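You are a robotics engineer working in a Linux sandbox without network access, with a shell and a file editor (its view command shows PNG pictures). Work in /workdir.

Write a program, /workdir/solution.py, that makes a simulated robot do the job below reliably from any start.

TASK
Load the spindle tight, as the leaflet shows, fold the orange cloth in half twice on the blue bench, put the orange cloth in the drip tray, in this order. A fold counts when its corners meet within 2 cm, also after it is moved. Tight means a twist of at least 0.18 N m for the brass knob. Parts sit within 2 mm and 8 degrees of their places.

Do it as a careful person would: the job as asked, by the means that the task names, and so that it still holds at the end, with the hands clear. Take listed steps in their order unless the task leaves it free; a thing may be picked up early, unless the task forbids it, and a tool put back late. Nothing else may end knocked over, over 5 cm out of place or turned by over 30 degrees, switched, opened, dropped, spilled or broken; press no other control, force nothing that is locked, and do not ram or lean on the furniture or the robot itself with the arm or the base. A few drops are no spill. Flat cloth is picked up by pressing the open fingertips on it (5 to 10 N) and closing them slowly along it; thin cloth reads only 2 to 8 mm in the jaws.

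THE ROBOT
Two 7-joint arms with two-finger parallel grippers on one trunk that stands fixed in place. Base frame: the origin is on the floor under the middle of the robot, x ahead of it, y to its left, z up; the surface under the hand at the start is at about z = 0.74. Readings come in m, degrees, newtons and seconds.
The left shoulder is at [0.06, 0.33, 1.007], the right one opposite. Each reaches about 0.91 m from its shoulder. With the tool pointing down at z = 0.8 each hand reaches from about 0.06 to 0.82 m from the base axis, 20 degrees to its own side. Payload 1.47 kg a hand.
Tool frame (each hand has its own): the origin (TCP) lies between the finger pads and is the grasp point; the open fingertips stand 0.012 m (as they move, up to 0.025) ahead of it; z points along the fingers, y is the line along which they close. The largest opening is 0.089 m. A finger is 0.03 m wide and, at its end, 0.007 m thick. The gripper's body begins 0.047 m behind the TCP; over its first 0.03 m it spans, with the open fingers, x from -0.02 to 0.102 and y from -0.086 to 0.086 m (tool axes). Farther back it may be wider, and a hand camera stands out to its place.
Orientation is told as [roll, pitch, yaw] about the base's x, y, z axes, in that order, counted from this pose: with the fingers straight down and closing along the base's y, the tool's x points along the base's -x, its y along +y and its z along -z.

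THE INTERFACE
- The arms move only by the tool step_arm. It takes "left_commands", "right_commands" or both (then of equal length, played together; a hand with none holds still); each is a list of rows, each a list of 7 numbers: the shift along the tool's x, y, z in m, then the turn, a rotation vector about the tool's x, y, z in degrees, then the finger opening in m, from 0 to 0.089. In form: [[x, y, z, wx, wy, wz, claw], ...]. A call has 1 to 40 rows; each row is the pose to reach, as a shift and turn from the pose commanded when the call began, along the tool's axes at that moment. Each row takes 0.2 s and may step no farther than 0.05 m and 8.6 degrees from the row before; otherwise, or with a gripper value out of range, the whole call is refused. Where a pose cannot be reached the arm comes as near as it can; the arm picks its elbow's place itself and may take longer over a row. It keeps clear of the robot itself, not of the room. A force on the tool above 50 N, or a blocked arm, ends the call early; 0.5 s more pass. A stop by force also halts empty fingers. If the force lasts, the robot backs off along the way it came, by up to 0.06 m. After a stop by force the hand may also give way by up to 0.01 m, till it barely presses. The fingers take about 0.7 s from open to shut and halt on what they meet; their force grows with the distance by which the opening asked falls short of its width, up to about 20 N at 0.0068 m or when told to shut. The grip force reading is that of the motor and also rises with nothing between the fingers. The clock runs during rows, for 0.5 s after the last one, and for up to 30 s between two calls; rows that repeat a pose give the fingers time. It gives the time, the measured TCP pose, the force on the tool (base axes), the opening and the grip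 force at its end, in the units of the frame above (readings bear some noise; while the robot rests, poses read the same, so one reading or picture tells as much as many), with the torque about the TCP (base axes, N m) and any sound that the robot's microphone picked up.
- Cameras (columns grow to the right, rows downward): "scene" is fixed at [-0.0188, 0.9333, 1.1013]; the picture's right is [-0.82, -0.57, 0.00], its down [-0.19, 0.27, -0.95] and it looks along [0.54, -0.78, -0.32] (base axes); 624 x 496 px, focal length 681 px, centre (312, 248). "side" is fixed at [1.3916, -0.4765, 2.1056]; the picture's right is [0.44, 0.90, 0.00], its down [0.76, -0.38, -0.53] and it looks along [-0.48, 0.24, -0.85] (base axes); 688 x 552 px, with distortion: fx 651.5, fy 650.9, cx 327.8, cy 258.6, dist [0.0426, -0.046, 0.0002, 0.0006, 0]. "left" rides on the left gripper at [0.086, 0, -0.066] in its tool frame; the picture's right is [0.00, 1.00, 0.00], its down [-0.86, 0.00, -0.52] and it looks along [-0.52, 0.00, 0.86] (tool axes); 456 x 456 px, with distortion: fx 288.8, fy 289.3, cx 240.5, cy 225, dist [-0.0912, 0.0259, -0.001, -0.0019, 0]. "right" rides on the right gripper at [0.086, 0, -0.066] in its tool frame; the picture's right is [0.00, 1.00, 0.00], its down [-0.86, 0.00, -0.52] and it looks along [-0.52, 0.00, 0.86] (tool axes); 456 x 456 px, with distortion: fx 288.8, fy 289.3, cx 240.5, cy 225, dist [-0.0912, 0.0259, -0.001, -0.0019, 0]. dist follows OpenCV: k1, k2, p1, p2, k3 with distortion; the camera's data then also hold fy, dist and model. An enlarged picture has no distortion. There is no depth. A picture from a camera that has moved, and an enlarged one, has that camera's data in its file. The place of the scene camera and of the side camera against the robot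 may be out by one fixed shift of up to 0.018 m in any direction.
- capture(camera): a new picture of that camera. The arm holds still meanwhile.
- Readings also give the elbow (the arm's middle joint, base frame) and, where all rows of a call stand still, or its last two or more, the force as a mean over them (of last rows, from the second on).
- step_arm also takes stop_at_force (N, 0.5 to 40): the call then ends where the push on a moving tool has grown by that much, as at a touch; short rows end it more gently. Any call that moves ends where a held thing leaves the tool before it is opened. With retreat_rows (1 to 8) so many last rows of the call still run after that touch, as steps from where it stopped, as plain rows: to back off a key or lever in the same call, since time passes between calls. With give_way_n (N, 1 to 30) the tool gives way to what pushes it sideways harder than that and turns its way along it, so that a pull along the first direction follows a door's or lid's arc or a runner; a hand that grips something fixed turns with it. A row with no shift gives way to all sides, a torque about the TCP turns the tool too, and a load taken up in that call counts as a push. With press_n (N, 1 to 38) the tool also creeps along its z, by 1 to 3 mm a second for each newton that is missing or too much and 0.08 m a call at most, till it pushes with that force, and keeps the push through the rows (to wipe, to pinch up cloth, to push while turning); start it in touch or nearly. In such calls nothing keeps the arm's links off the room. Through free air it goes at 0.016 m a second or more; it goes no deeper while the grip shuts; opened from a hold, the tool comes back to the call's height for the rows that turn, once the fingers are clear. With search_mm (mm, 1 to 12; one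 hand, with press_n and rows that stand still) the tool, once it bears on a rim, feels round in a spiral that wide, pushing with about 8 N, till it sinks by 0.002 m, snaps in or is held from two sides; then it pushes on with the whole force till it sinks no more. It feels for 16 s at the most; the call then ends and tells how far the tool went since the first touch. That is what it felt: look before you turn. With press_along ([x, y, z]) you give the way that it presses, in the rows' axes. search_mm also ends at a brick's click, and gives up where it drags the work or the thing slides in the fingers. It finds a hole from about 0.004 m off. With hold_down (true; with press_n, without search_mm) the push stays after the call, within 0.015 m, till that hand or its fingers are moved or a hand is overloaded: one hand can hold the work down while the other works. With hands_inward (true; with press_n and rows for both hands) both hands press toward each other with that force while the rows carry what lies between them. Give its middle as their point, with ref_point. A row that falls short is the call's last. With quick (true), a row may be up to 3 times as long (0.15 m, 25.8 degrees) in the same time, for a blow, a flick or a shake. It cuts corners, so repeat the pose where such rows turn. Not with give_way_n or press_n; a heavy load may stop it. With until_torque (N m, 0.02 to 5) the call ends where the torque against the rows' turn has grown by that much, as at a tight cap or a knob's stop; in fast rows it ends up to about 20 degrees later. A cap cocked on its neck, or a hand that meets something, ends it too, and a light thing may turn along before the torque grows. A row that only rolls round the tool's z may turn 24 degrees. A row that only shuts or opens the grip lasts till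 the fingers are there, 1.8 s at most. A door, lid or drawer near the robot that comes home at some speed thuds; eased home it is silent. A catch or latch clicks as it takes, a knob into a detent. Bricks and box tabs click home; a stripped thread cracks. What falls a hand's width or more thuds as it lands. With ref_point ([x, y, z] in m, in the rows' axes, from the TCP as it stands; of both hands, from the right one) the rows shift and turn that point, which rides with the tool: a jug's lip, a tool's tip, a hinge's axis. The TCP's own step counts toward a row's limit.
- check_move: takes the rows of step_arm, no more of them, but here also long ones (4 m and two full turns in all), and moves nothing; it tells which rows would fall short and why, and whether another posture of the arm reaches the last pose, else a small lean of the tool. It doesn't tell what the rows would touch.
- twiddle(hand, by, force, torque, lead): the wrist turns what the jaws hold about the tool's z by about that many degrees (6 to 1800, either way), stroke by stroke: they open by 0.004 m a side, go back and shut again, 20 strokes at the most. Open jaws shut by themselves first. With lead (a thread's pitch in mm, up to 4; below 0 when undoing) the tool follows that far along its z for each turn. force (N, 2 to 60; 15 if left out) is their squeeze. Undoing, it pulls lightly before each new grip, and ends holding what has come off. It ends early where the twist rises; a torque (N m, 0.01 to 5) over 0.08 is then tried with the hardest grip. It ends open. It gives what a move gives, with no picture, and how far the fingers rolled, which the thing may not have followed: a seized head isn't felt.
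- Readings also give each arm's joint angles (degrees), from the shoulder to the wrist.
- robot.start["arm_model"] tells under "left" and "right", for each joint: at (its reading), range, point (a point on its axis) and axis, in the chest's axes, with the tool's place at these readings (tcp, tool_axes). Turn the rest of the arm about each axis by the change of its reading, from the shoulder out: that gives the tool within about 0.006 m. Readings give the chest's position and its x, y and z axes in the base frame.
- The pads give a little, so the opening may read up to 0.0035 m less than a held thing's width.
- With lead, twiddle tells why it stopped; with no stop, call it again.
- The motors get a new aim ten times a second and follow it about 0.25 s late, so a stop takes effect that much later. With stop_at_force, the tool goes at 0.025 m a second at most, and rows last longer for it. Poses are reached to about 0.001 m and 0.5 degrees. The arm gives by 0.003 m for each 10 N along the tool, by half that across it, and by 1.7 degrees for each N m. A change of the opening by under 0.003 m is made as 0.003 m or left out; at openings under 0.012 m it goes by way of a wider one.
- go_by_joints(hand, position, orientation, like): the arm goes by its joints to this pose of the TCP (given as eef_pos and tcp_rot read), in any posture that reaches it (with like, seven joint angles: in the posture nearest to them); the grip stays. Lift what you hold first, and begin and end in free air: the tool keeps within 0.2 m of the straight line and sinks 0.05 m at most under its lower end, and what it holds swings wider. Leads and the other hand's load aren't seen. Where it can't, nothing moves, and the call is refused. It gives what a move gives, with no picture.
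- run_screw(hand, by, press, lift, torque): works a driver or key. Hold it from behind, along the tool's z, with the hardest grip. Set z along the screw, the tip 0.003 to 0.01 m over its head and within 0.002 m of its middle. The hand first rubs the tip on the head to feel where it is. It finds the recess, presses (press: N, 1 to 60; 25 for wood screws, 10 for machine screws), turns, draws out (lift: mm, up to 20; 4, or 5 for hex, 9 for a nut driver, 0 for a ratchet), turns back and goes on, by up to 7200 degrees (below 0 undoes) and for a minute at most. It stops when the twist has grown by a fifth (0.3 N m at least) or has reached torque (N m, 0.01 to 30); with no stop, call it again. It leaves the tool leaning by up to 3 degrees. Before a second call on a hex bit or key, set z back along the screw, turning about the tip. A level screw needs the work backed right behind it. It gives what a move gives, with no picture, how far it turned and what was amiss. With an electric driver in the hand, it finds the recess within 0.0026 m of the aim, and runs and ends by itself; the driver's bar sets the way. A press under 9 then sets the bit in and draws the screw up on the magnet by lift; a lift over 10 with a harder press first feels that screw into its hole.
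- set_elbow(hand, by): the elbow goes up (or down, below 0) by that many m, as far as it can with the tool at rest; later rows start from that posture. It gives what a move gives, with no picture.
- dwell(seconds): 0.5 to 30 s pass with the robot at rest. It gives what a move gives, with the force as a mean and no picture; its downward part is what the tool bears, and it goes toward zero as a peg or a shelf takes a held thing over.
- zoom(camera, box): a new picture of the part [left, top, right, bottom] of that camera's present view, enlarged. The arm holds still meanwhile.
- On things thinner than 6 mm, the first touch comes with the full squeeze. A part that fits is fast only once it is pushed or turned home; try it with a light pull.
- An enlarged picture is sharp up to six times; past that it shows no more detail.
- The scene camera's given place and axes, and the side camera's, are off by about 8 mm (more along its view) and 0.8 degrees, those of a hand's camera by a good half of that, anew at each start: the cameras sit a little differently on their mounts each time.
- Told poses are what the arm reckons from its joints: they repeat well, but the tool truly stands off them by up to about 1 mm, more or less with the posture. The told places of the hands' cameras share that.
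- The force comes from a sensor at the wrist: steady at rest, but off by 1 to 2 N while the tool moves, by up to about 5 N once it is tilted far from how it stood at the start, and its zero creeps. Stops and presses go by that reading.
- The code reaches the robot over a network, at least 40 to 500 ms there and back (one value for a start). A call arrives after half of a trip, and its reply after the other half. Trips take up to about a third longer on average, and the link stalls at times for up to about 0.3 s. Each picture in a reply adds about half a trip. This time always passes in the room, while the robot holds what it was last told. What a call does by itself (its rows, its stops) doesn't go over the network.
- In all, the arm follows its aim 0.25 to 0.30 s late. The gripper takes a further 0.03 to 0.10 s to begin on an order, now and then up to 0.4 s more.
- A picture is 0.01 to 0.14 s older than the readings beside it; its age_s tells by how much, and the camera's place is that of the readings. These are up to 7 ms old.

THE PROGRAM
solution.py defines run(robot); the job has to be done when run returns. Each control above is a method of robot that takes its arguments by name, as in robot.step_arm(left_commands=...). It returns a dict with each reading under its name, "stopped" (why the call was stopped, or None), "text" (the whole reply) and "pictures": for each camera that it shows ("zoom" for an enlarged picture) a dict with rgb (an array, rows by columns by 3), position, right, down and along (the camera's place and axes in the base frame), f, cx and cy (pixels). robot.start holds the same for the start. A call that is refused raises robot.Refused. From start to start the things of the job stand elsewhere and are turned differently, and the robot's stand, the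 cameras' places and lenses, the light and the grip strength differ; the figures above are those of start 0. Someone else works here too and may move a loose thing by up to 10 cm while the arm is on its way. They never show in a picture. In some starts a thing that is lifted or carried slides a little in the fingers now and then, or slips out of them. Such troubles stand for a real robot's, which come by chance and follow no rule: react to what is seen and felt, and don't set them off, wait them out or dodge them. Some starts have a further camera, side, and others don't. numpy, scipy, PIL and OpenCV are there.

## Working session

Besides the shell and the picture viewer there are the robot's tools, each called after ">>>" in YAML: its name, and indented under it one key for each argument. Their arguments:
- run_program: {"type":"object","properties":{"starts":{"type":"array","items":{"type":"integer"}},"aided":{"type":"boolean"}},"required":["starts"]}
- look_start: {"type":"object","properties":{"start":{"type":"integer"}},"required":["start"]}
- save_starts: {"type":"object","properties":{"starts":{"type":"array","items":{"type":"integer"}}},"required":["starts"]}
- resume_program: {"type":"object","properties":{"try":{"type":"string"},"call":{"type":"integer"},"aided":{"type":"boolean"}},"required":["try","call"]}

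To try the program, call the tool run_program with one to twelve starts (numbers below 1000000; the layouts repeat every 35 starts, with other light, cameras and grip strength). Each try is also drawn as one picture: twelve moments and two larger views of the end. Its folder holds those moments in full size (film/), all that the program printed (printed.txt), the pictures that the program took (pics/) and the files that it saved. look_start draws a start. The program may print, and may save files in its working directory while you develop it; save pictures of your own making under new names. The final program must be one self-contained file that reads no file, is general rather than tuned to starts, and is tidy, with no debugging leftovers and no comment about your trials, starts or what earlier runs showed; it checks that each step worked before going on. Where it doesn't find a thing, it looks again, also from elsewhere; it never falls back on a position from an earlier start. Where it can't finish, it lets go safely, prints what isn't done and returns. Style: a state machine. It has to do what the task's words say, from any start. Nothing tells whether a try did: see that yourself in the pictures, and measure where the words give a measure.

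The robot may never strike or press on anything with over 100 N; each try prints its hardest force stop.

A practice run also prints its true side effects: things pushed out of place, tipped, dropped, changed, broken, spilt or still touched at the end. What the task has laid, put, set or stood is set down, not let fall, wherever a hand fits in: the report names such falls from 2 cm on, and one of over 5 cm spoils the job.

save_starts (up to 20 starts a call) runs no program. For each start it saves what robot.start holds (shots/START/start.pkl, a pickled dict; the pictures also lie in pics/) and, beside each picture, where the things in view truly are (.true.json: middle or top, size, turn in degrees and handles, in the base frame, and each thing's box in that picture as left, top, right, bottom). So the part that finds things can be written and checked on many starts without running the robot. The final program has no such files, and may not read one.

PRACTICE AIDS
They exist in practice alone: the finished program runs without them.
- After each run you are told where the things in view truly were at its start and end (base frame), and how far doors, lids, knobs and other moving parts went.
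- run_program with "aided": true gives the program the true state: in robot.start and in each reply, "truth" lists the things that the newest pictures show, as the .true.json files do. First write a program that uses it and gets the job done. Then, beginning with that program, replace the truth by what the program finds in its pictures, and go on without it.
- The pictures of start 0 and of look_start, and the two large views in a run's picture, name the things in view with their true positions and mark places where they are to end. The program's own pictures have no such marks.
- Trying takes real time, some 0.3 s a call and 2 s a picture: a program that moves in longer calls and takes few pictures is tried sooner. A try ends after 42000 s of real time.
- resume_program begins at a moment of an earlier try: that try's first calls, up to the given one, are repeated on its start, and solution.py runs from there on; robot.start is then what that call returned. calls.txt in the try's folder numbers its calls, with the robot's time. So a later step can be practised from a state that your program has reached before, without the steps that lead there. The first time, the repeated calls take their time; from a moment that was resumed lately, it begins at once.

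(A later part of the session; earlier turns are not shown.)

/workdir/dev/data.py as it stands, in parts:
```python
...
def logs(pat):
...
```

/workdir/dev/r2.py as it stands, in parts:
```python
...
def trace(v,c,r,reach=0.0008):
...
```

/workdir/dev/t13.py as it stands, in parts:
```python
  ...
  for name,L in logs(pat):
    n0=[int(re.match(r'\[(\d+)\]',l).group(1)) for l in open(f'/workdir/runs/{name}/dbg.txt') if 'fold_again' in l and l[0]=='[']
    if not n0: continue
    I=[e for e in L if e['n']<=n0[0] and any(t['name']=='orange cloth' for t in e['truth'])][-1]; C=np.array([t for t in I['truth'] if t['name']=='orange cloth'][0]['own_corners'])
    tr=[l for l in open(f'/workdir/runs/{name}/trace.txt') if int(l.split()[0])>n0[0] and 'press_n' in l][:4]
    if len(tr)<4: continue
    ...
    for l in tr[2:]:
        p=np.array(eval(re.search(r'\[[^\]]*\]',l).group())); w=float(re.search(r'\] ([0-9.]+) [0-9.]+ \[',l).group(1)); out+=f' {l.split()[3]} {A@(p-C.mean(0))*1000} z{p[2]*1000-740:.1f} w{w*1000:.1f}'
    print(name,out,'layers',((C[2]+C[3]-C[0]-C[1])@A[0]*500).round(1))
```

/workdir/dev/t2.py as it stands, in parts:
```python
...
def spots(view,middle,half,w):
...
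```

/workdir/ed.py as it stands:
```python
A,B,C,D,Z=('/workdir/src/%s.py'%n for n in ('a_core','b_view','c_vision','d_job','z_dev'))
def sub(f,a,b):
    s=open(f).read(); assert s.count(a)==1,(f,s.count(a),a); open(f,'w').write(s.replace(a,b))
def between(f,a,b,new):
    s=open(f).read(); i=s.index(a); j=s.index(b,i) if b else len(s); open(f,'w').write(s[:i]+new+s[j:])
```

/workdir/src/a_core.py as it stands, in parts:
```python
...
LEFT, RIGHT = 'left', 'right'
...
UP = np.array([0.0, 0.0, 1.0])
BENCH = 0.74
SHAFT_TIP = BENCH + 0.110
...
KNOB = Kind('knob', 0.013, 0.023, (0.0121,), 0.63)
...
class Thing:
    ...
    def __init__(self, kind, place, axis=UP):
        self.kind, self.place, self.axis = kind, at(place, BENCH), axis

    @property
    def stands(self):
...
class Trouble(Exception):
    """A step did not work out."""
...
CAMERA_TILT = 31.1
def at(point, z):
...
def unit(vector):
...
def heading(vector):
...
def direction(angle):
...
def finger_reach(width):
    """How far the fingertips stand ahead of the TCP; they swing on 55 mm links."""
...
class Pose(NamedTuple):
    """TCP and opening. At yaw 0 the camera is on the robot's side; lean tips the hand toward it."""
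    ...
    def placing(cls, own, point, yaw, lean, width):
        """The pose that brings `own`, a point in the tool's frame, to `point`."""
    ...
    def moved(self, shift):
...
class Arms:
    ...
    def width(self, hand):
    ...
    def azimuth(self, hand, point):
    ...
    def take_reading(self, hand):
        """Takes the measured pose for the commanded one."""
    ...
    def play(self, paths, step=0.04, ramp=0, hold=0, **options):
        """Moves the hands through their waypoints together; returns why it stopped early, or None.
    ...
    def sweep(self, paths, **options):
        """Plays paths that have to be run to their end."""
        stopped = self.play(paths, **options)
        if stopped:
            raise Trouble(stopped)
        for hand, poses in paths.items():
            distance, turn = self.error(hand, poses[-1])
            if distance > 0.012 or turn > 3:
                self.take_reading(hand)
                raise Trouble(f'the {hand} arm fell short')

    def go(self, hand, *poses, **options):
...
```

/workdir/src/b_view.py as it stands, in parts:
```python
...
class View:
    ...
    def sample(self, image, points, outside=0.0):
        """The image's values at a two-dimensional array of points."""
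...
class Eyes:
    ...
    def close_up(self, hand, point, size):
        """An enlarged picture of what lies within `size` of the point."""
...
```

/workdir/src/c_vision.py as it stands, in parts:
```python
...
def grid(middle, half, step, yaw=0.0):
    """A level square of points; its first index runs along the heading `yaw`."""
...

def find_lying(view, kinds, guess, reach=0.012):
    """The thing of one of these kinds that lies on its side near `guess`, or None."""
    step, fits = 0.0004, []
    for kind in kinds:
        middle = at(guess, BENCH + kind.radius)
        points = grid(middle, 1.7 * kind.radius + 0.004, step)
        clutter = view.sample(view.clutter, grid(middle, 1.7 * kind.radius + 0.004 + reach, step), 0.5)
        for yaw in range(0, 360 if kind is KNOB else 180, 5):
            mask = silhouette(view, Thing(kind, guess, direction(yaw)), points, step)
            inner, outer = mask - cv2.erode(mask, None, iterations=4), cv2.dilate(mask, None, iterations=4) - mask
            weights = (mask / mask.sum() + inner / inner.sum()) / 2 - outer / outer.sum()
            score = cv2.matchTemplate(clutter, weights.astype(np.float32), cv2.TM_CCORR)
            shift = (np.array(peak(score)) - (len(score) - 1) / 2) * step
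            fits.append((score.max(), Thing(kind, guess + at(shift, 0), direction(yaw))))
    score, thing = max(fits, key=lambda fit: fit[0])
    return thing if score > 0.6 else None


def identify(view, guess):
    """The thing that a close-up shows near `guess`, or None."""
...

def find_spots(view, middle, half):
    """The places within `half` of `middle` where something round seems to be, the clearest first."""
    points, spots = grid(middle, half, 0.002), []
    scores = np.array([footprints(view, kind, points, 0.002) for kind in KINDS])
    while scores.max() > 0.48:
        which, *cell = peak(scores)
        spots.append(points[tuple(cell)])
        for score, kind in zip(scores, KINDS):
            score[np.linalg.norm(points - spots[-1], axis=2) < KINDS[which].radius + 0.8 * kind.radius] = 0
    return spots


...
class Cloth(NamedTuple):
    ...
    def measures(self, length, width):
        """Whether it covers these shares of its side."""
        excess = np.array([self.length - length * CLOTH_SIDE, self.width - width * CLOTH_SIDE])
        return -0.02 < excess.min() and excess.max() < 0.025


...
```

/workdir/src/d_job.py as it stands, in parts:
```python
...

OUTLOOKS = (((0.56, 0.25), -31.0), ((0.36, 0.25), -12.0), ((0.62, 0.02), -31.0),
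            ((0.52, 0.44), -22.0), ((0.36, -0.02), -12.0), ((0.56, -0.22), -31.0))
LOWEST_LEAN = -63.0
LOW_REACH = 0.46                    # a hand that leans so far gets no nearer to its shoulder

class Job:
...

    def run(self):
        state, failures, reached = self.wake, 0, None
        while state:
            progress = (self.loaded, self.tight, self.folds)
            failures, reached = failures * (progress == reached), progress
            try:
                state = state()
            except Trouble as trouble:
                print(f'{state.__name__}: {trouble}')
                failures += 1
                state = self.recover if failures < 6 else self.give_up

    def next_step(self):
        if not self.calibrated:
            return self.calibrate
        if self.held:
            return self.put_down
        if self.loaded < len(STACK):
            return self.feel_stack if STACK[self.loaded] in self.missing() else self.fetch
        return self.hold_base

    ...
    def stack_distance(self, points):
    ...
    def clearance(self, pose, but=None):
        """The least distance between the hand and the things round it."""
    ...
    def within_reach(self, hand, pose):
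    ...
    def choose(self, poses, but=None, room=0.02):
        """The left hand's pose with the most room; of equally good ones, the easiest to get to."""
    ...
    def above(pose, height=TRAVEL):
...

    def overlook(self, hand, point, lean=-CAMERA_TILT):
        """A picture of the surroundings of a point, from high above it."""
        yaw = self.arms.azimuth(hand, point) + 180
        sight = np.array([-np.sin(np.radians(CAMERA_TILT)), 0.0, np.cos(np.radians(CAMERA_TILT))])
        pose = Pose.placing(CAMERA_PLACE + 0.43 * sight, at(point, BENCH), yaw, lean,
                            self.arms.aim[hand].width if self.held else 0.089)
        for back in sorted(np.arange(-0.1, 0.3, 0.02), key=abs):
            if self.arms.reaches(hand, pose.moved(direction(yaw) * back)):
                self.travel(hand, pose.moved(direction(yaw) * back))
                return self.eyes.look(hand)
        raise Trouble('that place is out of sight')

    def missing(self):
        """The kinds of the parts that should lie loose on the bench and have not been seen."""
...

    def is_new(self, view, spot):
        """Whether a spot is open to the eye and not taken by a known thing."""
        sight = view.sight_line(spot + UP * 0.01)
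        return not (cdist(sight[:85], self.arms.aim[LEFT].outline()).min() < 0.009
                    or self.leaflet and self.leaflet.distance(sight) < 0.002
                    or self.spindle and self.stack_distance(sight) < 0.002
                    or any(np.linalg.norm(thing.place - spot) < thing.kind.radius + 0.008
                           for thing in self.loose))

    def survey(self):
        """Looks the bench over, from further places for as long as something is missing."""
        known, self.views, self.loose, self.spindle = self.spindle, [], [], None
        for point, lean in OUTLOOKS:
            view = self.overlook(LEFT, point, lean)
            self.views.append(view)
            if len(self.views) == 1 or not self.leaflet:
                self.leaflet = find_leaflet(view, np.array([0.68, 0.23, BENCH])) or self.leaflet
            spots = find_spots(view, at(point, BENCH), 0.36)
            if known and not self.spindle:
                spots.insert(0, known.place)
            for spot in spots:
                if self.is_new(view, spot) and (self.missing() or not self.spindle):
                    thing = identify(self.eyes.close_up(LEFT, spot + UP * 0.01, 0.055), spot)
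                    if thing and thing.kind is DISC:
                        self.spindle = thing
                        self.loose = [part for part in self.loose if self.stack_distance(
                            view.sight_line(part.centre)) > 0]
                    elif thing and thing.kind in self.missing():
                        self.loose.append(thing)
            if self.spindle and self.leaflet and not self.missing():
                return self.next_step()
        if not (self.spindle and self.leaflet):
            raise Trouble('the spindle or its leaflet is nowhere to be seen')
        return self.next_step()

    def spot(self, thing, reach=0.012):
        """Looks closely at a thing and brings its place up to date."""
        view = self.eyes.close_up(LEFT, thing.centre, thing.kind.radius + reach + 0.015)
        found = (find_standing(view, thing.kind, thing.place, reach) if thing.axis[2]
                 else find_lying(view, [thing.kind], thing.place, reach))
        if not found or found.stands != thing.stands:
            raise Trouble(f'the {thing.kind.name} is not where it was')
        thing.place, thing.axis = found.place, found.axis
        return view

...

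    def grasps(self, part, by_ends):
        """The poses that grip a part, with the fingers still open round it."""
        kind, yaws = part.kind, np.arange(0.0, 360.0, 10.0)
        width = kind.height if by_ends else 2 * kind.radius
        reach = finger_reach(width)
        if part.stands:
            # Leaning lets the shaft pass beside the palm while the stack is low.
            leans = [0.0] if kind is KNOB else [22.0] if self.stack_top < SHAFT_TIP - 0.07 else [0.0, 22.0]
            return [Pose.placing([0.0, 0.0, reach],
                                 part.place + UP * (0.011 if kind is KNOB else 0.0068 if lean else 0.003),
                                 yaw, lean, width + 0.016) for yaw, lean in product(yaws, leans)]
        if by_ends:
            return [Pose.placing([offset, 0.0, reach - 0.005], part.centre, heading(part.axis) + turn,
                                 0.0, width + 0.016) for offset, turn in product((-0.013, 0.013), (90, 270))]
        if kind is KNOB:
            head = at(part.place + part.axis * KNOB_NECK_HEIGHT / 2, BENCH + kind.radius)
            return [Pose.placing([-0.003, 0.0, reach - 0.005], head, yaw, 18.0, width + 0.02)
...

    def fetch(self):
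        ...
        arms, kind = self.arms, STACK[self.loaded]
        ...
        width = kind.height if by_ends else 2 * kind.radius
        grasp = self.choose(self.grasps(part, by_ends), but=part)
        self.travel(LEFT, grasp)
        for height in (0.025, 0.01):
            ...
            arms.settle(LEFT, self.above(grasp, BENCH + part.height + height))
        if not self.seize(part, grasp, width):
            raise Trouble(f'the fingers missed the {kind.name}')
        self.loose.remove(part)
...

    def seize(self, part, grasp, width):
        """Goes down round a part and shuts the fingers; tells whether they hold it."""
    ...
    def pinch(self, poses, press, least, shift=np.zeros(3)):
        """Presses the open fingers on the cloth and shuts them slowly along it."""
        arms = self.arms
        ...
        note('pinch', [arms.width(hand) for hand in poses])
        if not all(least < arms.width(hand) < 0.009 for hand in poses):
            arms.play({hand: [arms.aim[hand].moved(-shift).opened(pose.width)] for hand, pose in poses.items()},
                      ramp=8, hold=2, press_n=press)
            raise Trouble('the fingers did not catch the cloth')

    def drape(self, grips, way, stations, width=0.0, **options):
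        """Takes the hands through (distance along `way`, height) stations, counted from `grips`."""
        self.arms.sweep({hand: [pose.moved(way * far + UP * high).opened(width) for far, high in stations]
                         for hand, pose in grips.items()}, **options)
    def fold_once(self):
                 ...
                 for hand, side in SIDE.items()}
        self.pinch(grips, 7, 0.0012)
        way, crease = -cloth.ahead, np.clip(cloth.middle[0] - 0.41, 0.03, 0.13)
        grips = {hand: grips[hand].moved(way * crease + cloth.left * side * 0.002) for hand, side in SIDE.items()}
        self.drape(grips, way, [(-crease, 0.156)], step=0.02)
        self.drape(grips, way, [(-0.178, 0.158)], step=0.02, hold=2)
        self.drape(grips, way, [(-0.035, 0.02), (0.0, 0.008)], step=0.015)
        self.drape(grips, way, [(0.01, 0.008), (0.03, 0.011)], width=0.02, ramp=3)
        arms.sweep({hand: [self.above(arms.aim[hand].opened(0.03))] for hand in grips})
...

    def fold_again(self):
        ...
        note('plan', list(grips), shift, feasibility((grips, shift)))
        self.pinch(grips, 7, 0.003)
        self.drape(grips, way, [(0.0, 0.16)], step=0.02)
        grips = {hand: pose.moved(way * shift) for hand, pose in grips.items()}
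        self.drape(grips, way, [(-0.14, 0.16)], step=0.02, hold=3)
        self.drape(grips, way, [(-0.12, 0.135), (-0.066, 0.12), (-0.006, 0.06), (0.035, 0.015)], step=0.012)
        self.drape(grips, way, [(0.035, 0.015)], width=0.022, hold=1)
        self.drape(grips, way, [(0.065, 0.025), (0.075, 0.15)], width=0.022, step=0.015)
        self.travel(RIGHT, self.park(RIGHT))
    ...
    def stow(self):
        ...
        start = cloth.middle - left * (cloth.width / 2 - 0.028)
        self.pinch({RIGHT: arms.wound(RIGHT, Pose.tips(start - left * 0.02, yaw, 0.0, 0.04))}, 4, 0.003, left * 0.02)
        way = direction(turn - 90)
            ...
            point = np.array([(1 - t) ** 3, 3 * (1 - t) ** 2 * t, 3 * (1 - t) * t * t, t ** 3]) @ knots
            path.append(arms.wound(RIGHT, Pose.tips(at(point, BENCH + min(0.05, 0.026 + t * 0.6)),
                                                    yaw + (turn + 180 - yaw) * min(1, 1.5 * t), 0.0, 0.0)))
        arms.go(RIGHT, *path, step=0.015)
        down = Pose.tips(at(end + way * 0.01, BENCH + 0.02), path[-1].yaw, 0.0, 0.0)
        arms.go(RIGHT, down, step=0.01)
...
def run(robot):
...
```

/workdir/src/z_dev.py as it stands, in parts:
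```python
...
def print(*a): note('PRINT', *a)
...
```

```bash
cd /workdir && python3 - <<'E'
from ed import *
sub(A,'''        self.kind, self.place, self.axis = kind, at(place, BENCH), axis
''','''        self.kind, self.place, self.axis = kind, at(place, BENCH), axis
        self.way_from_cloth = None
''')
sub(C,'''def find_lying(view, kinds, guess, reach=0.012):
    """The thing of one of these kinds that lies on its side near `guess`, or None."""''','''def find_lying(view, kinds, guess, reach=0.012, axis=None):
    """The thing of one of these kinds that lies near `guess`, roughly along `axis` if given, or None."""''')
sub(C,'''        for yaw in range(0, 360 if kind is KNOB else 180, 5):
''','''        yaws = range(0, 360 if kind is KNOB else 180, 5)
        for yaw in yaws if axis is None else heading(axis) + np.arange(-30, 31, 5):
''')
sub(C,'''def find_spots(''','''def way_from_cloth(view, thing):
    """The level way out from cloth that lies beside a thing or over it, or None."""
    reach = thing.kind.radius + 0.018
    points = grid(thing.centre, reach, 0.002)
    offsets = (thing.centre - points)[view.sample(view.cloth, points) > 0.5]
    offsets = offsets[np.linalg.norm(offsets, axis=1) < reach]
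    return direction(heading(offsets.mean(0))) if len(offsets) > 10 else None


def find_spots(''')
sub(C,"return -0.02 < excess.min() and excess.max() < 0.025","return -0.02 < excess.min() and excess.max() < 0.025")
sub(D,"else find_lying(view, [thing.kind], thing.place, reach))","else find_lying(view, [thing.kind], thing.place, reach, thing.axis))")
between(D,"OUTLOOKS =","LOWEST_LEAN",'''# Where the left hand looks from: the point under its gaze, its lean and its turn from the shoulder.
OUTLOOKS = (((0.56, 0.25), -31, 180), ((0.36, 0.25), -12, 180), ((0.62, 0.02), -31, 180),
            ((0.52, 0.44), -22, 180), ((0.36, 0.34), -31, 100), ((0.36, -0.02), -12, 180),
            ((0.36, 0.18), -31, 260), ((0.56, -0.22), -31, 180))
''')
between(D,"    def run(self):","    def next_step",'''    def run(self):
        state, setbacks, best = self.wake, 0, (0, False, 0)
        while state:
            try:
                state = state()
            except (Trouble, ValueError) as trouble:
                print(f'{state.__name__}: {trouble}')
                state = self.recover
            progress = (self.loaded, self.tight, self.folds)
            if progress > best:
                setbacks, best = 0, progress
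            if state == self.recover:
                setbacks += 1
                state = self.recover if setbacks <= MOST_SETBACKS else self.give_up

''')
sub(D,"LOWEST_LEAN = -63.0\n","MOST_SETBACKS = 10                  # in a row, with no progress between them\nLOWEST_LEAN = -63.0\n")
sub(D,'''def overlook(self, hand, point, lean=-CAMERA_TILT):''','''def overlook(self, hand, point, lean=-CAMERA_TILT, turn=180):''')
sub(D,"yaw = self.arms.azimuth(hand, point) + 180\n        sight","yaw = self.arms.azimuth(hand, point) + turn\n        sight")
sub(D,'''        for point, lean in OUTLOOKS:
            view = self.overlook(LEFT, point, lean)
''','''        for point, lean, turn in OUTLOOKS:
            view = self.overlook(LEFT, point, lean, turn)
''')
sub(D,'''                    thing = identify(self.eyes.close_up(LEFT, spot + UP * 0.01, 0.055), spot)
''','''                    close_up = self.eyes.close_up(LEFT, spot + UP * 0.01, 0.055)
                    thing = identify(close_up, spot)
''')
sub(D,'''                        self.loose.append(thing)
''','''                        thing.way_from_cloth = way_from_cloth(close_up, thing)
                        self.loose.append(thing)
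''')
# keep the known spindle while searching
sub(D,"known, self.views, self.loose, self.spindle = self.spindle, [], [], None","self.views, self.loose, spindle_seen = [], [], False")
sub(D,'''            if known and not self.spindle:
                spots.insert(0, known.place)
            for spot in spots:
                if self.is_new(view, spot) and (self.missing() or not self.spindle):
''','''            if self.spindle and not spindle_seen:
                spots.insert(0, self.spindle.place)
            for spot in spots:
                if self.is_new(view, spot, spindle_seen) and (self.missing() or not spindle_seen):
''')
sub(D,"                        self.spindle = thing\n","                        self.spindle, spindle_seen = thing, True\n")
sub(D,"            if self.spindle and self.leaflet and not self.missing():","            if spindle_seen and self.leaflet and not self.missing():")
sub(D,"        if not (self.spindle and self.leaflet):","        if not (spindle_seen and self.leaflet):")
sub(D,"def is_new(self, view, spot):","def is_new(self, view, spot, spindle_seen):")
sub(D,"or self.spindle and self.stack_distance(sight) < 0.002","or spindle_seen and self.stack_distance(sight) < 0.002")
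between(D,"        if part.stands:\n            # Leaning","        if by_ends:",'''        if part.stands:
            return [Pose.placing([0.0, 0.0, reach],
                                 part.place + UP * (0.011 if kind is KNOB else 0.0068 if lean else 0.003),
                                 yaw, lean, width + 0.016) for yaw, lean in product(yaws, self.leans(kind))]
''')
sub(D,'''    def grasps(self, part, by_ends):''','''    def leans(self, kind):
        """The leans at which the hand can seat a part. Leaning lets the shaft pass beside the palm."""
        def can_seat(lean):
            poses = (Pose.placing([0.0, 0.0, finger_reach(2 * kind.radius)], at(self.spindle.place, self.stack_top),
                                  yaw, lean, 2 * kind.radius) for yaw in range(0, 360, 10))
            return any(self.within_reach(LEFT, pose) and self.clearance(pose, self.spindle) > 0.004
                       for pose in poses)

        if kind is KNOB:
            return [0.0]
        return [0.0, 22.0] if self.stack_top > SHAFT_TIP - 0.07 and can_seat(0.0) else [22.0]

    def grasps(self, part, by_ends):''')
sub(D,'''        grasp = self.choose(self.grasps(part, by_ends), but=part)
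''','''        grasps, out = self.grasps(part, by_ends), part.way_from_cloth
        sidelong = [pose for pose in grasps if out is not None and abs(direction(pose.yaw) @ out) > 0.97
                    and self.within_reach(LEFT, pose) and self.clearance(pose.moved(out * 0.03), part) > 0.003]
        grasp = self.choose(sidelong or grasps, but=part)
''')
sub(D,'''        if not self.seize(part, grasp, width):
''','''        if sidelong:
            # Coming in from the side, the fingers push the cloth's edge away and do not clamp it.
            beside = grasp.moved(out * 0.03 - UP * 0.001)
            arms.go(LEFT, self.above(beside, BENCH + part.height + 0.01), beside,
                    beside.moved(-out * 0.04), step=0.008)
        if not self.seize(part, grasp, width):
''')
sub(D,"if not all(least < arms.width(hand) < 0.009 for hand in poses):","if not all(low < arms.width(hand) < 0.009 for hand, low in zip(poses, least)):")
sub(D,'''            raise Trouble('the fingers did not catch the cloth')
''','''            raise Trouble('the fingers did not catch the cloth')
        arms.play({hand: [arms.aim[hand].moved(UP * 0.018)] for hand in poses}, step=0.018, hold=1)
        for hand in poses:
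            arms.take_reading(hand)
''')
sub(D,'''"""Presses the open fingers on the cloth and shuts them slowly along it."""''','''"""Presses the open fingers on the cloth, shuts them slowly along it and lifts it a little.

        `least` is the opening that each hand reads with all the layers between its fingers.
        """''')
sub(D,"self.pinch(grips, 7, 0.0012)","self.pinch(grips, 7, (0.0012, 0.0012))")
sub(D,"self.pinch(grips, 7, 0.003)","self.pinch(grips, 9, (0.003, 0.0035))")
sub(D,"4, 0.003, left * 0.02)","4, (0.003,),\n                   left * 0.02)")
sub(D,"cloth.left * side * 0.002)","cloth.left * side * 0.003)")
sub(D,"[(-crease, 0.156)]","[(-crease, 0.153)]")
sub(D,"[(-0.178, 0.158)]","[(-0.178, 0.155)]")
sub(D,"[(-0.035, 0.02), (0.0, 0.008)]","[(-0.035, 0.017), (0.0, 0.005)]")
sub(D,"[(0.01, 0.008), (0.03, 0.011)]","[(0.01, 0.005), (0.03, 0.008)]")
sub(D,"[(0.0, 0.16)]","[(0.0, 0.157)]")
sub(D,"[(-0.14, 0.16)]","[(-0.14, 0.157)]")
sub(D,"[(-0.12, 0.135), (-0.066, 0.12), (-0.006, 0.06), (0.035, 0.015)]","[(-0.12, 0.132), (-0.066, 0.117), (-0.006, 0.057), (0.035, 0.012)]")
sub(D,"[(0.035, 0.015)], width","[(0.035, 0.012)], width")
sub(D,"(0.065, 0.025)","(0.065, 0.022)")
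sub(D,"min(0.05, 0.026 + t * 0.6)","min(0.048, 0.024 + t * 0.6)")
sub(D,"at(end + way * 0.01, BENCH + 0.02)","at(end + way * 0.01, BENCH + 0.018)")
sub(A,"distance > 0.012 or turn > 3","distance > 0.01 or turn > 3")
E
./bld a_core b_view c_vision d_job z_dev; cat mk2; (./mk2 16 2>&1 | tail -4; ./mk2 30 slip3lie 2>&1 | tail -4) | cut -c1-200
```

```text
#!/bin/bash
# mk2 START events...: runs the mock and prints the log compactly
cd /workdir; python3 dev/mock.py "$@" | tail -1; awk '/^\[/{printf "%s ",substr($2,1,7);next}/twiddle|pinch/{next}{print substr($0,1,220)}' /tmp/mock/dbg.txt
recover inspect cloth [ 0.511 -0.033] yaw 4 size [299.5, 288.6]
fold_on PRINT fold_once: the fingers met something
give_up PRINT Not done: the cloth is not folded twice; the cloth is not in the drip tray.
seats [0.0, 0.0, -0.0, -0.0, 0.0, 0.0] spot errs [0.0, 0.4] time 342 pics 90
recover inspect cloth [ 0.419 -0.096] yaw 4 size [299.6, 288.6]
fold_on PRINT fold_once: the fingers met something
give_up PRINT Not done: the cloth is not folded twice; the cloth is not in the drip tray.
seats [0.0, 0.0, 0.0, -0.0, 0.0, 0.0] spot errs [0.1, 0.4] time 398 pics 111
```

```bash
cd /workdir && grep -n "stop_at_force" dev/mock.py | cut -c1-260
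```

```text
44:    def step_arm(s,stop_at_force=None,press_n=None,hold_down=None,**k):
64:                    if q.low()<z-1e-6 and stop_at_force: s.put(h,p+UP*(z-q.low()),A); s.engaged=z==0.8485; return s.reply('as much as was asked')
66:                if stop_at_force and p[2]<old[2]:
```

>>> run_program:
  starts: [16,30,0,21,25,27]
  aided: true

```text
start 16: the program ran to its end; ended at 605 s after 303 calls; force stops 0; side effects: none; picture: runs/040_start16/film.png
truly, at the start (base frame, m): dipping spindle middle [0.673, 0.193, 0.795], turned -51.0 degrees; white spacer middle [0.645, 0.286, 0.747], turned 118.0 degrees; large stator middle [0.409, 0.466, 0.75], turned 166.0 degrees; white spacer middle [0.547, 0.31, 0.747], turned -93.0 degrees; medium stator middle [0.438, 0.255, 0.748], turned 54.0 degrees; white spacer middle [0.331, 0.331, 0.747], turned 52.0 degrees; small stator middle [0.426, 0.127, 0.747], turned -173.0 degrees; brass knob middle [0.537, 0.23, 0.751], turned -108.0 degrees; orange cloth middle [0.511, -0.033, 0.741], its own corners [[0.386, 0.129, 0.751], [0.345, -0.157, 0.741], [0.64, -0.196, 0.741], [0.673, 0.087, 0.741]], 99% lying open; blue bench top [0.65, -0.05, 0.74], turned -90.0 degrees; drip tray top [0.564, -0.416, 0.744], turned -102.0 degrees; drip tray middle [0.564, -0.416, 0.75], turned -102.0 degrees
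truly, at the end (base frame, m): dipping spindle middle [0.678, 0.194, 0.795], turned -50.0 degrees; white spacer middle [0.679, 0.195, 0.755], turned 139.0 degrees; large stator middle [0.679, 0.195, 0.772], turned 105.0 degrees; white spacer middle [0.679, 0.195, 0.789], turned -95.0 degrees; medium stator middle [0.679, 0.194, 0.804], turned 51.0 degrees; white spacer middle [0.679, 0.194, 0.82], turned 44.0 degrees; small stator middle [0.678, 0.195, 0.834], turned 174.0 degrees; brass knob middle [0.678, 0.194, 0.853], turned -6.0 degrees; orange cloth middle [0.557, -0.418, 0.747], its own corners [[0.641, -0.362, 0.752], [0.636, -0.36, 0.747], [0.637, -0.37, 0.745], [0.637, -0.365, 0.753]], 27% lying open; blue bench top [0.65, -0.05, 0.74], turned -90.0 degrees; drip tray top [0.564, -0.416, 0.744], turned -102.0 degrees; drip tray middle [0.564, -0.416, 0.75], turned -102.0 degrees

start 30: the program ran to its end; ended at 633 s after 292 calls; force stops 0; side effects: none; picture: runs/040_start30/film.png
truly, at the start (base frame, m): dipping spindle middle [0.314, 0.337, 0.795], turned 168.0 degrees; white spacer middle [0.383, 0.067, 0.747], turned -154.0 degrees; large stator middle [0.59, 0.311, 0.75], turned -145.0 degrees; white spacer middle [0.381, 0.149, 0.747], turned 8.0 degrees; medium stator middle [0.499, 0.256, 0.748], turned -129.0 degrees; white spacer middle [0.483, 0.133, 0.747], turned 180.0 degrees; small stator middle [0.432, 0.197, 0.747], turned -20.0 degrees; brass knob middle [0.559, 0.132, 0.751], turned 100.0 degrees; orange cloth middle [0.419, -0.096, 0.741], its own corners [[0.265, 0.043, 0.741], [0.276, -0.246, 0.741], [0.573, -0.235, 0.741], [0.56, 0.049, 0.741]], 100% lying open; blue bench top [0.6, -0.1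, 0.74], turned -90.0 degrees; drip tray top [0.495, -0.416, 0.744], turned -62.0 degrees; drip tray middle [0.495, -0.416, 0.75], turned -62.0 degrees; leaflet middle [0.767, 0.119, 0.873], turned -92.0 degrees
truly, at the end (base frame, m): dipping spindle middle [0.314, 0.339, 0.795], turned 179.0 degrees; white spacer middle [0.314, 0.339, 0.82], turned -151.0 degrees; large stator middle [0.314, 0.339, 0.772], turned -126.0 degrees; white spacer middle [0.314, 0.339, 0.755], turned 16.0 degrees; medium stator middle [0.314, 0.339, 0.804], turned -119.0 degrees; white spacer middle [0.314, 0.339, 0.789], turned -174.0 degrees; small stator middle [0.314, 0.339, 0.834], turned -23.0 degrees; brass knob middle [0.314, 0.339, 0.853], turned -145.0 degrees; orange cloth middle [0.504, -0.408, 0.747], its own corners [[0.532, -0.311, 0.748], [0.528, -0.313, 0.746], [0.535, -0.319, 0.745], [0.531, -0.317, 0.75]], 27% lying open; blue bench top [0.6, -0.1, 0.74], turned -90.0 degrees; drip tray top [0.495, -0.416, 0.744], turned -62.0 degrees; drip tray middle [0.495, -0.416, 0.75], turned -62.0 degrees

start 0: the program ran to its end; ended at 668 s after 345 calls; force stops 0; side effects: none; picture: runs/040_start0/film.png
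truly, at the start (base frame, m): dipping spindle middle [0.558, 0.13, 0.795], turned -176.0 degrees; white spacer middle [0.641, 0.12, 0.747], turned -160.0 degrees; large stator middle [0.415, 0.253, 0.75], turned 59.0 degrees; white spacer middle [0.626, 0.206, 0.747], turned 55.0 degrees; medium stator middle [0.47, 0.134, 0.748], turned 82.0 degrees; white spacer middle [0.566, 0.404, 0.747], turned -103.0 degrees; small stator middle [0.426, 0.331, 0.747], turned -12.0 degrees; brass knob middle [0.355, 0.401, 0.751], turned -77.0 degrees; orange cloth middle [0.455, -0.135, 0.741], its own corners [[0.314, 0.017, 0.741], [0.299, -0.271, 0.741], [0.596, -0.287, 0.741], [0.608, -0.003, 0.741]], 100% lying open; blue bench top [0.6, -0.1, 0.74], turned -90.0 degrees; drip tray top [0.495, -0.453, 0.744], turned -82.0 degrees; leaflet middle [0.816, 0.261, 0.873], turned -89.0 degrees; drip tray middle [0.495, -0.453, 0.75], turned -82.0 degrees
truly, at the end (base frame, m): dipping spindle middle [0.562, 0.133, 0.795], turned -172.0 degrees; white spacer middle [0.562, 0.133, 0.755], turned -156.0 degrees; large stator middle [0.562, 0.133, 0.772], turned 54.0 degrees; white spacer middle [0.562, 0.133, 0.789], turned 62.0 degrees; medium stator middle [0.563, 0.133, 0.804], turned 85.0 degrees; white spacer middle [0.563, 0.133, 0.82], turned -105.0 degrees; small stator middle [0.563, 0.133, 0.834], turned -15.0 degrees; brass knob middle [0.562, 0.133, 0.853], turned -102.0 degrees; orange cloth middle [0.493, -0.46, 0.748], its own corners [[0.574, -0.393, 0.745], [0.534, -0.363, 0.746], [0.55, -0.389, 0.745], [0.55, -0.394, 0.751]], 28% lying open; blue bench top [0.6, -0.1, 0.74], turned -90.0 degrees; drip tray top [0.495, -0.453, 0.744], turned -82.0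 degrees; drip tray middle [0.495, -0.453, 0.75], turned -82.0 degrees

start 21: the program ran to its end; ended at 1192 s after 471 calls; force stops 0; side effects: none; picture: runs/040_start21/film.png
truly, at the start (base frame, m): dipping spindle middle [0.578, 0.078, 0.795], turned -85.0 degrees; white spacer middle [0.424, 0.077, 0.747], turned -66.0 degrees; large stator middle [0.587, 0.183, 0.75], turned -30.0 degrees; white spacer middle [0.549, 0.334, 0.747], turned 18.0 degrees; medium stator middle [0.496, 0.217, 0.748], turned -167.0 degrees; white spacer middle [0.561, 0.242, 0.747], turned 39.0 degrees; small stator middle [0.384, 0.285, 0.747], turned -23.0 degrees; brass knob middle [0.391, 0.225, 0.751], turned -39.0 degrees; orange cloth middle [0.48, -0.182, 0.741], its own corners [[0.338, -0.031, 0.741], [0.325, -0.319, 0.741], [0.623, -0.333, 0.741], [0.632, -0.049, 0.741]], 100% lying open; blue bench top [0.65, -0.15, 0.74], turned -90.0 degrees; drip tray top [0.6, -0.472, 0.744], turned -106.0 degrees; leaflet middle [0.809, 0.112, 0.873], turned -97.0 degrees
truly, at the end (base frame, m): dipping spindle middle [0.582, 0.078, 0.795], turned -86.0 degrees; white spacer middle [0.582, 0.079, 0.755], turned -67.0 degrees; large stator middle [0.582, 0.078, 0.772], turned -31.0 degrees; white spacer middle [0.582, 0.078, 0.82], turned 16.0 degrees; medium stator middle [0.582, 0.078, 0.804], turned -168.0 degrees; white spacer middle [0.582, 0.078, 0.789], turned 37.0 degrees; small stator middle [0.582, 0.079, 0.834], turned -26.0 degrees; brass knob middle [0.582, 0.078, 0.853], turned -100.0 degrees; orange cloth middle [0.599, -0.472, 0.748], its own corners [[0.687, -0.42, 0.748], [0.679, -0.419, 0.746], [0.683, -0.432, 0.745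], [0.683, -0.424, 0.75]], 26% lying open; blue bench top [0.65, -0.15, 0.74], turned -90.0 degrees; drip tray top [0.6, -0.472, 0.744], turned -106.0 degrees; drip tray middle [0.6, -0.472, 0.75], turned -106.0 degrees

start 25: the program ran to its end; ended at 321 s after 288 calls; force stops 0; side effects: none; picture: runs/040_start25/film.png
truly, at the start (base frame, m): dipping spindle middle [0.316, 0.334, 0.795], turned 141.0 degrees; white spacer middle [0.283, 0.144, 0.747], turned -84.0 degrees; large stator middle [0.577, 0.213, 0.75], turned 83.0 degrees; white spacer middle [0.454, 0.249, 0.747], turned -151.0 degrees; medium stator middle [0.541, 0.134, 0.748], turned 93.0 degrees; white spacer middle [0.341, 0.084, 0.747], turned 148.0 degrees; small stator middle [0.521, 0.395, 0.747], turned 19.0 degrees; brass knob middle [0.258, 0.248, 0.751], turned -110.0 degrees; orange cloth middle [0.416, -0.115, 0.741], its own corners [[0.303, 0.059, 0.741], [0.239, -0.222, 0.741], [0.529, -0.289, 0.741], [0.589, -0.012, 0.741]], 100% lying open; blue bench top [0.55, -0.1, 0.74], turned -90.0 degrees; drip tray top [0.498, -0.488, 0.744], turned -116.0 degrees; leaflet middle [0.753, 0.234, 0.873], turned -91.0 degrees
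truly, at the end (base frame, m): dipping spindle middle [0.318, 0.333, 0.795], turned 141.0 degrees; white spacer middle [0.318, 0.333, 0.789], turned -80.0 degrees; large stator middle [0.318, 0.333, 0.772], turned 83.0 degrees; white spacer middle [0.318, 0.332, 0.755], turned -152.0 degrees; medium stator middle [0.318, 0.333, 0.804], turned 94.0 degrees; white spacer middle [0.319, 0.333, 0.82], turned 149.0 degrees; small stator middle [0.318, 0.332, 0.834], turned 19.0 degrees; brass knob middle [0.258, 0.248, 0.751], turned -110.0 degrees; orange cloth middle [0.416, -0.115, 0.741], its own corners [[0.303, 0.059, 0.741], [0.239, -0.222, 0.741], [0.529, -0.289, 0.741], [0.589, -0.012, 0.741]], 100% lying open; blue bench top [0.55, -0.1, 0.74], turned -90.0 degrees; drip tray top [0.498, -0.488, 0.744], turned -116.0 degrees; drip tray middle [0.498, -0.488, 0.75], turned -116.0 degrees; leaflet middle [0.753, 0.234, 0.873], turned -91.0 degrees

start 27: the program ran to its end; ended at 651 s after 337 calls; force stops 0; side effects: none; picture: runs/040_start27/film.png
truly, at the start (base frame, m): dipping spindle middle [0.676, 0.163, 0.795], turned 7.0 degrees; white spacer middle [0.591, 0.142, 0.747], turned -60.0 degrees; large stator middle [0.395, 0.397, 0.75], turned 116.0 degrees; white spacer middle [0.487, 0.371, 0.747], turned 74.0 degrees; medium stator middle [0.407, 0.284, 0.748], turned -122.0 degrees; white spacer middle [0.391, 0.164, 0.747], turned -64.0 degrees; small stator middle [0.727, 0.354, 0.747], turned -7.0 degrees; brass knob middle [0.552, 0.256, 0.751], turned -96.0 degrees; orange cloth middle [0.469, -0.026, 0.741], its own corners [[0.315, 0.113, 0.741], [0.325, -0.175, 0.741], [0.623, -0.165, 0.741], [0.61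, 0.118, 0.741]], 100% lying open; blue bench top [0.65, -0.05, 0.74], turned -90.0 degrees; drip tray top [0.472, -0.414, 0.744], turned -72.0 degrees; drip tray middle [0.472, -0.414, 0.75], turned -72.0 degrees
truly, at the end (base frame, m): dipping spindle middle [0.678, 0.164, 0.795], turned 6.0 degrees; white spacer middle [0.678, 0.164, 0.755], turned -62.0 degrees; large stator middle [0.679, 0.164, 0.772], turned 170.0 degrees; white spacer middle [0.679, 0.164, 0.789], turned 77.0 degrees; medium stator middle [0.679, 0.164, 0.804], turned -124.0 degrees; white spacer middle [0.679, 0.164, 0.82], turned -65.0 degrees; small stator middle [0.679, 0.164, 0.834], turned -19.0 degrees; brass knob middle [0.678, 0.164, 0.853], turned -142.0 degrees; orange cloth middle [0.474, -0.413, 0.747], its own corners [[0.522, -0.324, 0.748], [0.519, -0.326, 0.746], [0.523, -0.333, 0.745], [0.519, -0.329, 0.75]], 27% lying open; blue bench top [0.65, -0.05, 0.74], turned -90.0 degrees; drip tray top [0.472, -0.414, 0.744], turned -72.0 degrees; drip tray middle [0.472, -0.414, 0.75], turned -72.0 degrees
```

```bash
cd /workdir && ./l2 040 '^plan|seats|in tray|spot err.*spindle' | sed 's/own.*near/near/; s/cloth \[[^]]*\] //; s/array//g' | awk '/^##/{printf "\n"} {printf "%s; ",$0}' | cut -c1-900
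```

```text
## 0; 144   search 152 ['[-0.0003,0.0003,-0.0012]']; 251 pinch [0.0024,0.0024]; 269 yaw -4 size [155.8,301.2] near 31 far 306; 271 pinch [0.0036,0.0017]; PRINT fold_again: the fingers did not catch the cloth; 288 yaw -8 size [153.6,299.0] near 30 far 305; 290 pinch [0.0048,0.0065]; 308 yaw -8 size [163.7,156.5] near 26 far 48; 310 changed cm2 0.9863; pinch [0.0029]; PRINT stow: the fingers did not catch the cloth; 326 yaw -10 size [162.9,155.3] near 26 far 46; 328 changed cm2 0.9116; pinch [0.0041]; 343 yaw 2 size [156.7,155.0] near 31 far 50; 
## 16; 66   spot err 71 large stator [-79.0,-1.8]; PRINT fetch: the large stator is not where it was; 156   search 165 ['[-0.0001,0.0004,-0.0003]']; 246 pinch [0.0025,0.0025]; 264 yaw -6 size [150.5,299.5] near 7 far 297; 266 pinch [0.0048,0.0053]; 284 yaw -6 size [152.6,152.0] near 10 far 13; 286 pinch [0.0056]; 301 yaw -12 size [149.2,148.4] near 9 far 11; 
## 21; 225 pinch [0.0029,0.0024]; 241 yaw -7 size [149.5,300.4] near 7 far 299; 243 pinch [0.0036,0.0024]; PRINT fold_again: the fingers did not catch the cloth; 260 yaw -5 size [149.2,294.1] near 8 far 296; 262 pinch [0.0036,0.0024]; PRINT fold_again: the fingers did not catch the cloth; 279 yaw -4 size [149.0,293.1] near 8 far 295; 281 pinch [0.0032,0.0024]; PRINT fold_again: the fingers did not catch the cloth; 298 yaw -2 size [149.7,293.3] near 8 far 296; 300 pinch [0.004,0.0024]; PRINT fold_again: the fingers did not catch the cloth; 317 yaw 0 size [148.5,294.0] near 7 far 293; 319 pinch [0.0048,0.0024]; PRINT fold_again: the fingers did not catch the cloth; 336 yaw 2 size [150.5,292.1] near 8 far 296; 338 pinch [0.0048,0.0029]; PRINT fold_again: the fingers did not catch the cloth; 355 yaw 3 size [148.2,294.5] near 7 far 293; 357 pinch [0.0036,0.0024]; PRINT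 fold_again: the fingers
## 25; 76   search 85 []; 99   search 107 ['[-0.0011,-0.0001,-0.0661]']; 173 PRINT fetch: there is no room for the hand; 184 PRINT fetch: there is no room for the hand; 195 PRINT fetch: there is no room for the hand; 206 PRINT fetch: there is no room for the hand; 217 PRINT fetch: there is no room for the hand; 228 PRINT fetch: there is no room for the hand; 239 PRINT fetch: there is no room for the hand; 250 PRINT fetch: there is no room for the hand; 261 PRINT fetch: there is no room for the hand; 272 PRINT fetch: there is no room for the hand; 283 PRINT fetch: there is no room for the hand; 283 PRINT Not done: the spindle is not loaded tight; the cloth is not folded twice; the cloth is not in the drip tray.; 
## 27; 88   spot err 93 large stator [-2.1,0.1]; 206   spot err 211 knob [-1.9,0.9]; 238 PRINT screw_down: the left arm fell short; 281 pinch [0.0024,0.0024]; 298 yaw -0 size [149.6,298.6] near 7 far 298; 300 pinch [0.0041,0.0053]; 318 yaw 0 size [151.5,153.0] near 9 far 13; 320 pinch [0.0055]; 335 yaw 15 size [151.8,150.7] near 8 far 10; 
## 30; 96   search 105 ['[-0.001,0.0001,-0.0664]']; 119   held err [1.3,-2.2,-0.8] 0; 168   search 177 ['[-0.0003,0.0006,-0.0005]']; 235 pinch [0.0029,0.0024]; 253 yaw 1 size [150.7,298.8] near 8 far 297; 255 pinch [0.004,0.0053]; 273 yaw 2 size [151.5,153.2] near 11 far 14; 275 pinch [0.0068]; 290 yaw 27 size [149.0,147.9] near 7 far 9; 
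```

```bash
cd /workdir && sed -n 64,70p dev/mock.py | cut -c1-220; cd dev; cat > t14.py <<'E'
from t1 import *
import re
for pat in sys.argv[1:]:
  for name,L in logs(pat):
    D=open(f'/workdir/runs/{name}/dbg.txt').read().split('\n'); n0=[int(re.match(r'\[(\d+)\]',l).group(1)) for l in D if 'fold_once' in l and l[0]=='[']
    if not n0: continue
    tr=lambda e:[t for t in e['truth'] or [] if t['name']=='orange cloth']
    I=[e for e in L if e['n']<=n0[0] and tr(e)]
    if not I: continue
    C=np.array(tr(I[-1])[0]['own_corners']); J=[e for e in L if e['n']>n0[0]+12 and tr(e)]
    if not J: continue
    C2=np.array(tr(J[0])[0]['own_corners'])
    P=[l for l in open(f'/workdir/runs/{name}/trace.txt') if int(l.split()[0])>n0[0] and 'press_n' in l][:4]
    out=''
    for l,(a,b) in zip(P[2:],((0,3),(1,2))):
        p=np.array(eval(re.search(r'\[[^\]]*\]',l).group())); w=float(re.search(r'\] ([0-9.]+) [0-9.]+ \[',l).group(1)); u=unit(at(C[b]-C[a],0)); d=p-(C[a]+C[b])/2
        out+=f' {l.split()[3]} {d@u*1000:.1f},{abs(d@np.cross(UP,u))*1000:.0f} w{w*1000:.1f} len{np.linalg.norm(C[a]-C[b])*1000:.0f} gap{(C2[b]-C2[a])@u*1000:.0f}'
    print(name[1:].replace('start',''),out)
E
python3 t14.py '03[469]*' '040*'; python3 t13.py '040*'
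```

```text
                    if q.low()<z-1e-6 and stop_at_force: s.put(h,p+UP*(z-q.low()),A); s.engaged=z==0.8485; return s.reply('as much as was asked')
                    continue
                if stop_at_force and p[2]<old[2]:
                    z=B+0.008+0.0135 if h=='right' else s.support(tip) if s.w[h]<0.01 else B
                    if tip[2]<z: s.put(h,p+UP*(z-tip[2]),A); return s.reply('as much as was asked')
                for q in s.parts if h=='left' else []:
                    l=A.T@(q.c-tip)
34_1  l 6.8,12 w2.3 len294 gap1 r 1.2,13 w2.3 len298 gap1
34_2  l 6.3,13 w2.9 len295 gap-0 r -0.2,13 w3.5 len297 gap2
34_5  l 6.3,13 w2.3 len294 gap0 r 0.8,13 w2.3 len298 gap-1
36_0  l 4.6,15 w3.6 len295 gap0 r 1.2,16 w3.6 len297 gap-1
36_3  l 5.6,13 w2.4 len295 gap2 r -0.7,16 w2.4 len298 gap1
36_4  l 4.9,15 w2.3 len294 gap-0 r 0.4,15 w2.3 len298 gap1
36_5  l 7.1,14 w2.3 len294 gap0 r 1.3,16 w2.3 len298 gap2
36_6  l 6.9,14 w3.6 len295 gap1 r 0.3,16 w2.7 len297 gap1
36_13  l 5.0,13 w2.6 len295 gap1 r -0.1,18 w2.6 len298 gap-1
39_3  l 5.8,14 w2.4 len295 gap1 r 0.2,15 w2.4 len298 gap2
39_13  l 6.5,12 w2.3 len295 gap1 r -0.0,18 w2.3 len298 gap2
39_21  l 6.3,16 w2.4 len295 gap1 r 1.2,16 w2.9 len298 gap0
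40_0  l 7.7,15 w2.4 len295 gap-30 r 1.0,16 w2.4 len297 gap3
40_16  l 3.2,13 w2.5 len291 gap2 r 3.9,17 w2.5 len298 gap2
40_21  l 7.5,16 w2.9 len295 gap0 r 0.6,15 w2.4 len298 gap-3
40_27  l 5.9,14 w2.4 len294 gap2 r 0.7,16 w2.4 len298 gap1
40_30  l 5.2,15 w2.9 len295 gap2 r 1.9,16 w2.4 len297 gap4
040_start0  l [-121.9    0.5] z29.4 w3.6 r [6.1 4.3] z27.0 w1.7 layers -13.4
040_start16  l [-130.1    1.6] z29.3 w4.8 r [-2.5  4.1] z27.6 w5.3 layers 1.8
040_start21  l [-129.6   -2.7] z29.3 w3.6 r [-1.8  2.2] z27.0 w2.4 layers -0.9
040_start27  l [-132.3    1.7] z28.6 w4.1 r [-2.9  3.8] z27.4 w5.3 layers 1.5
040_start30  l [-130.1    0.2] z29.0 w4.0 r [-1.1  3.3] z27.3 w5.3 layers 2.9
```

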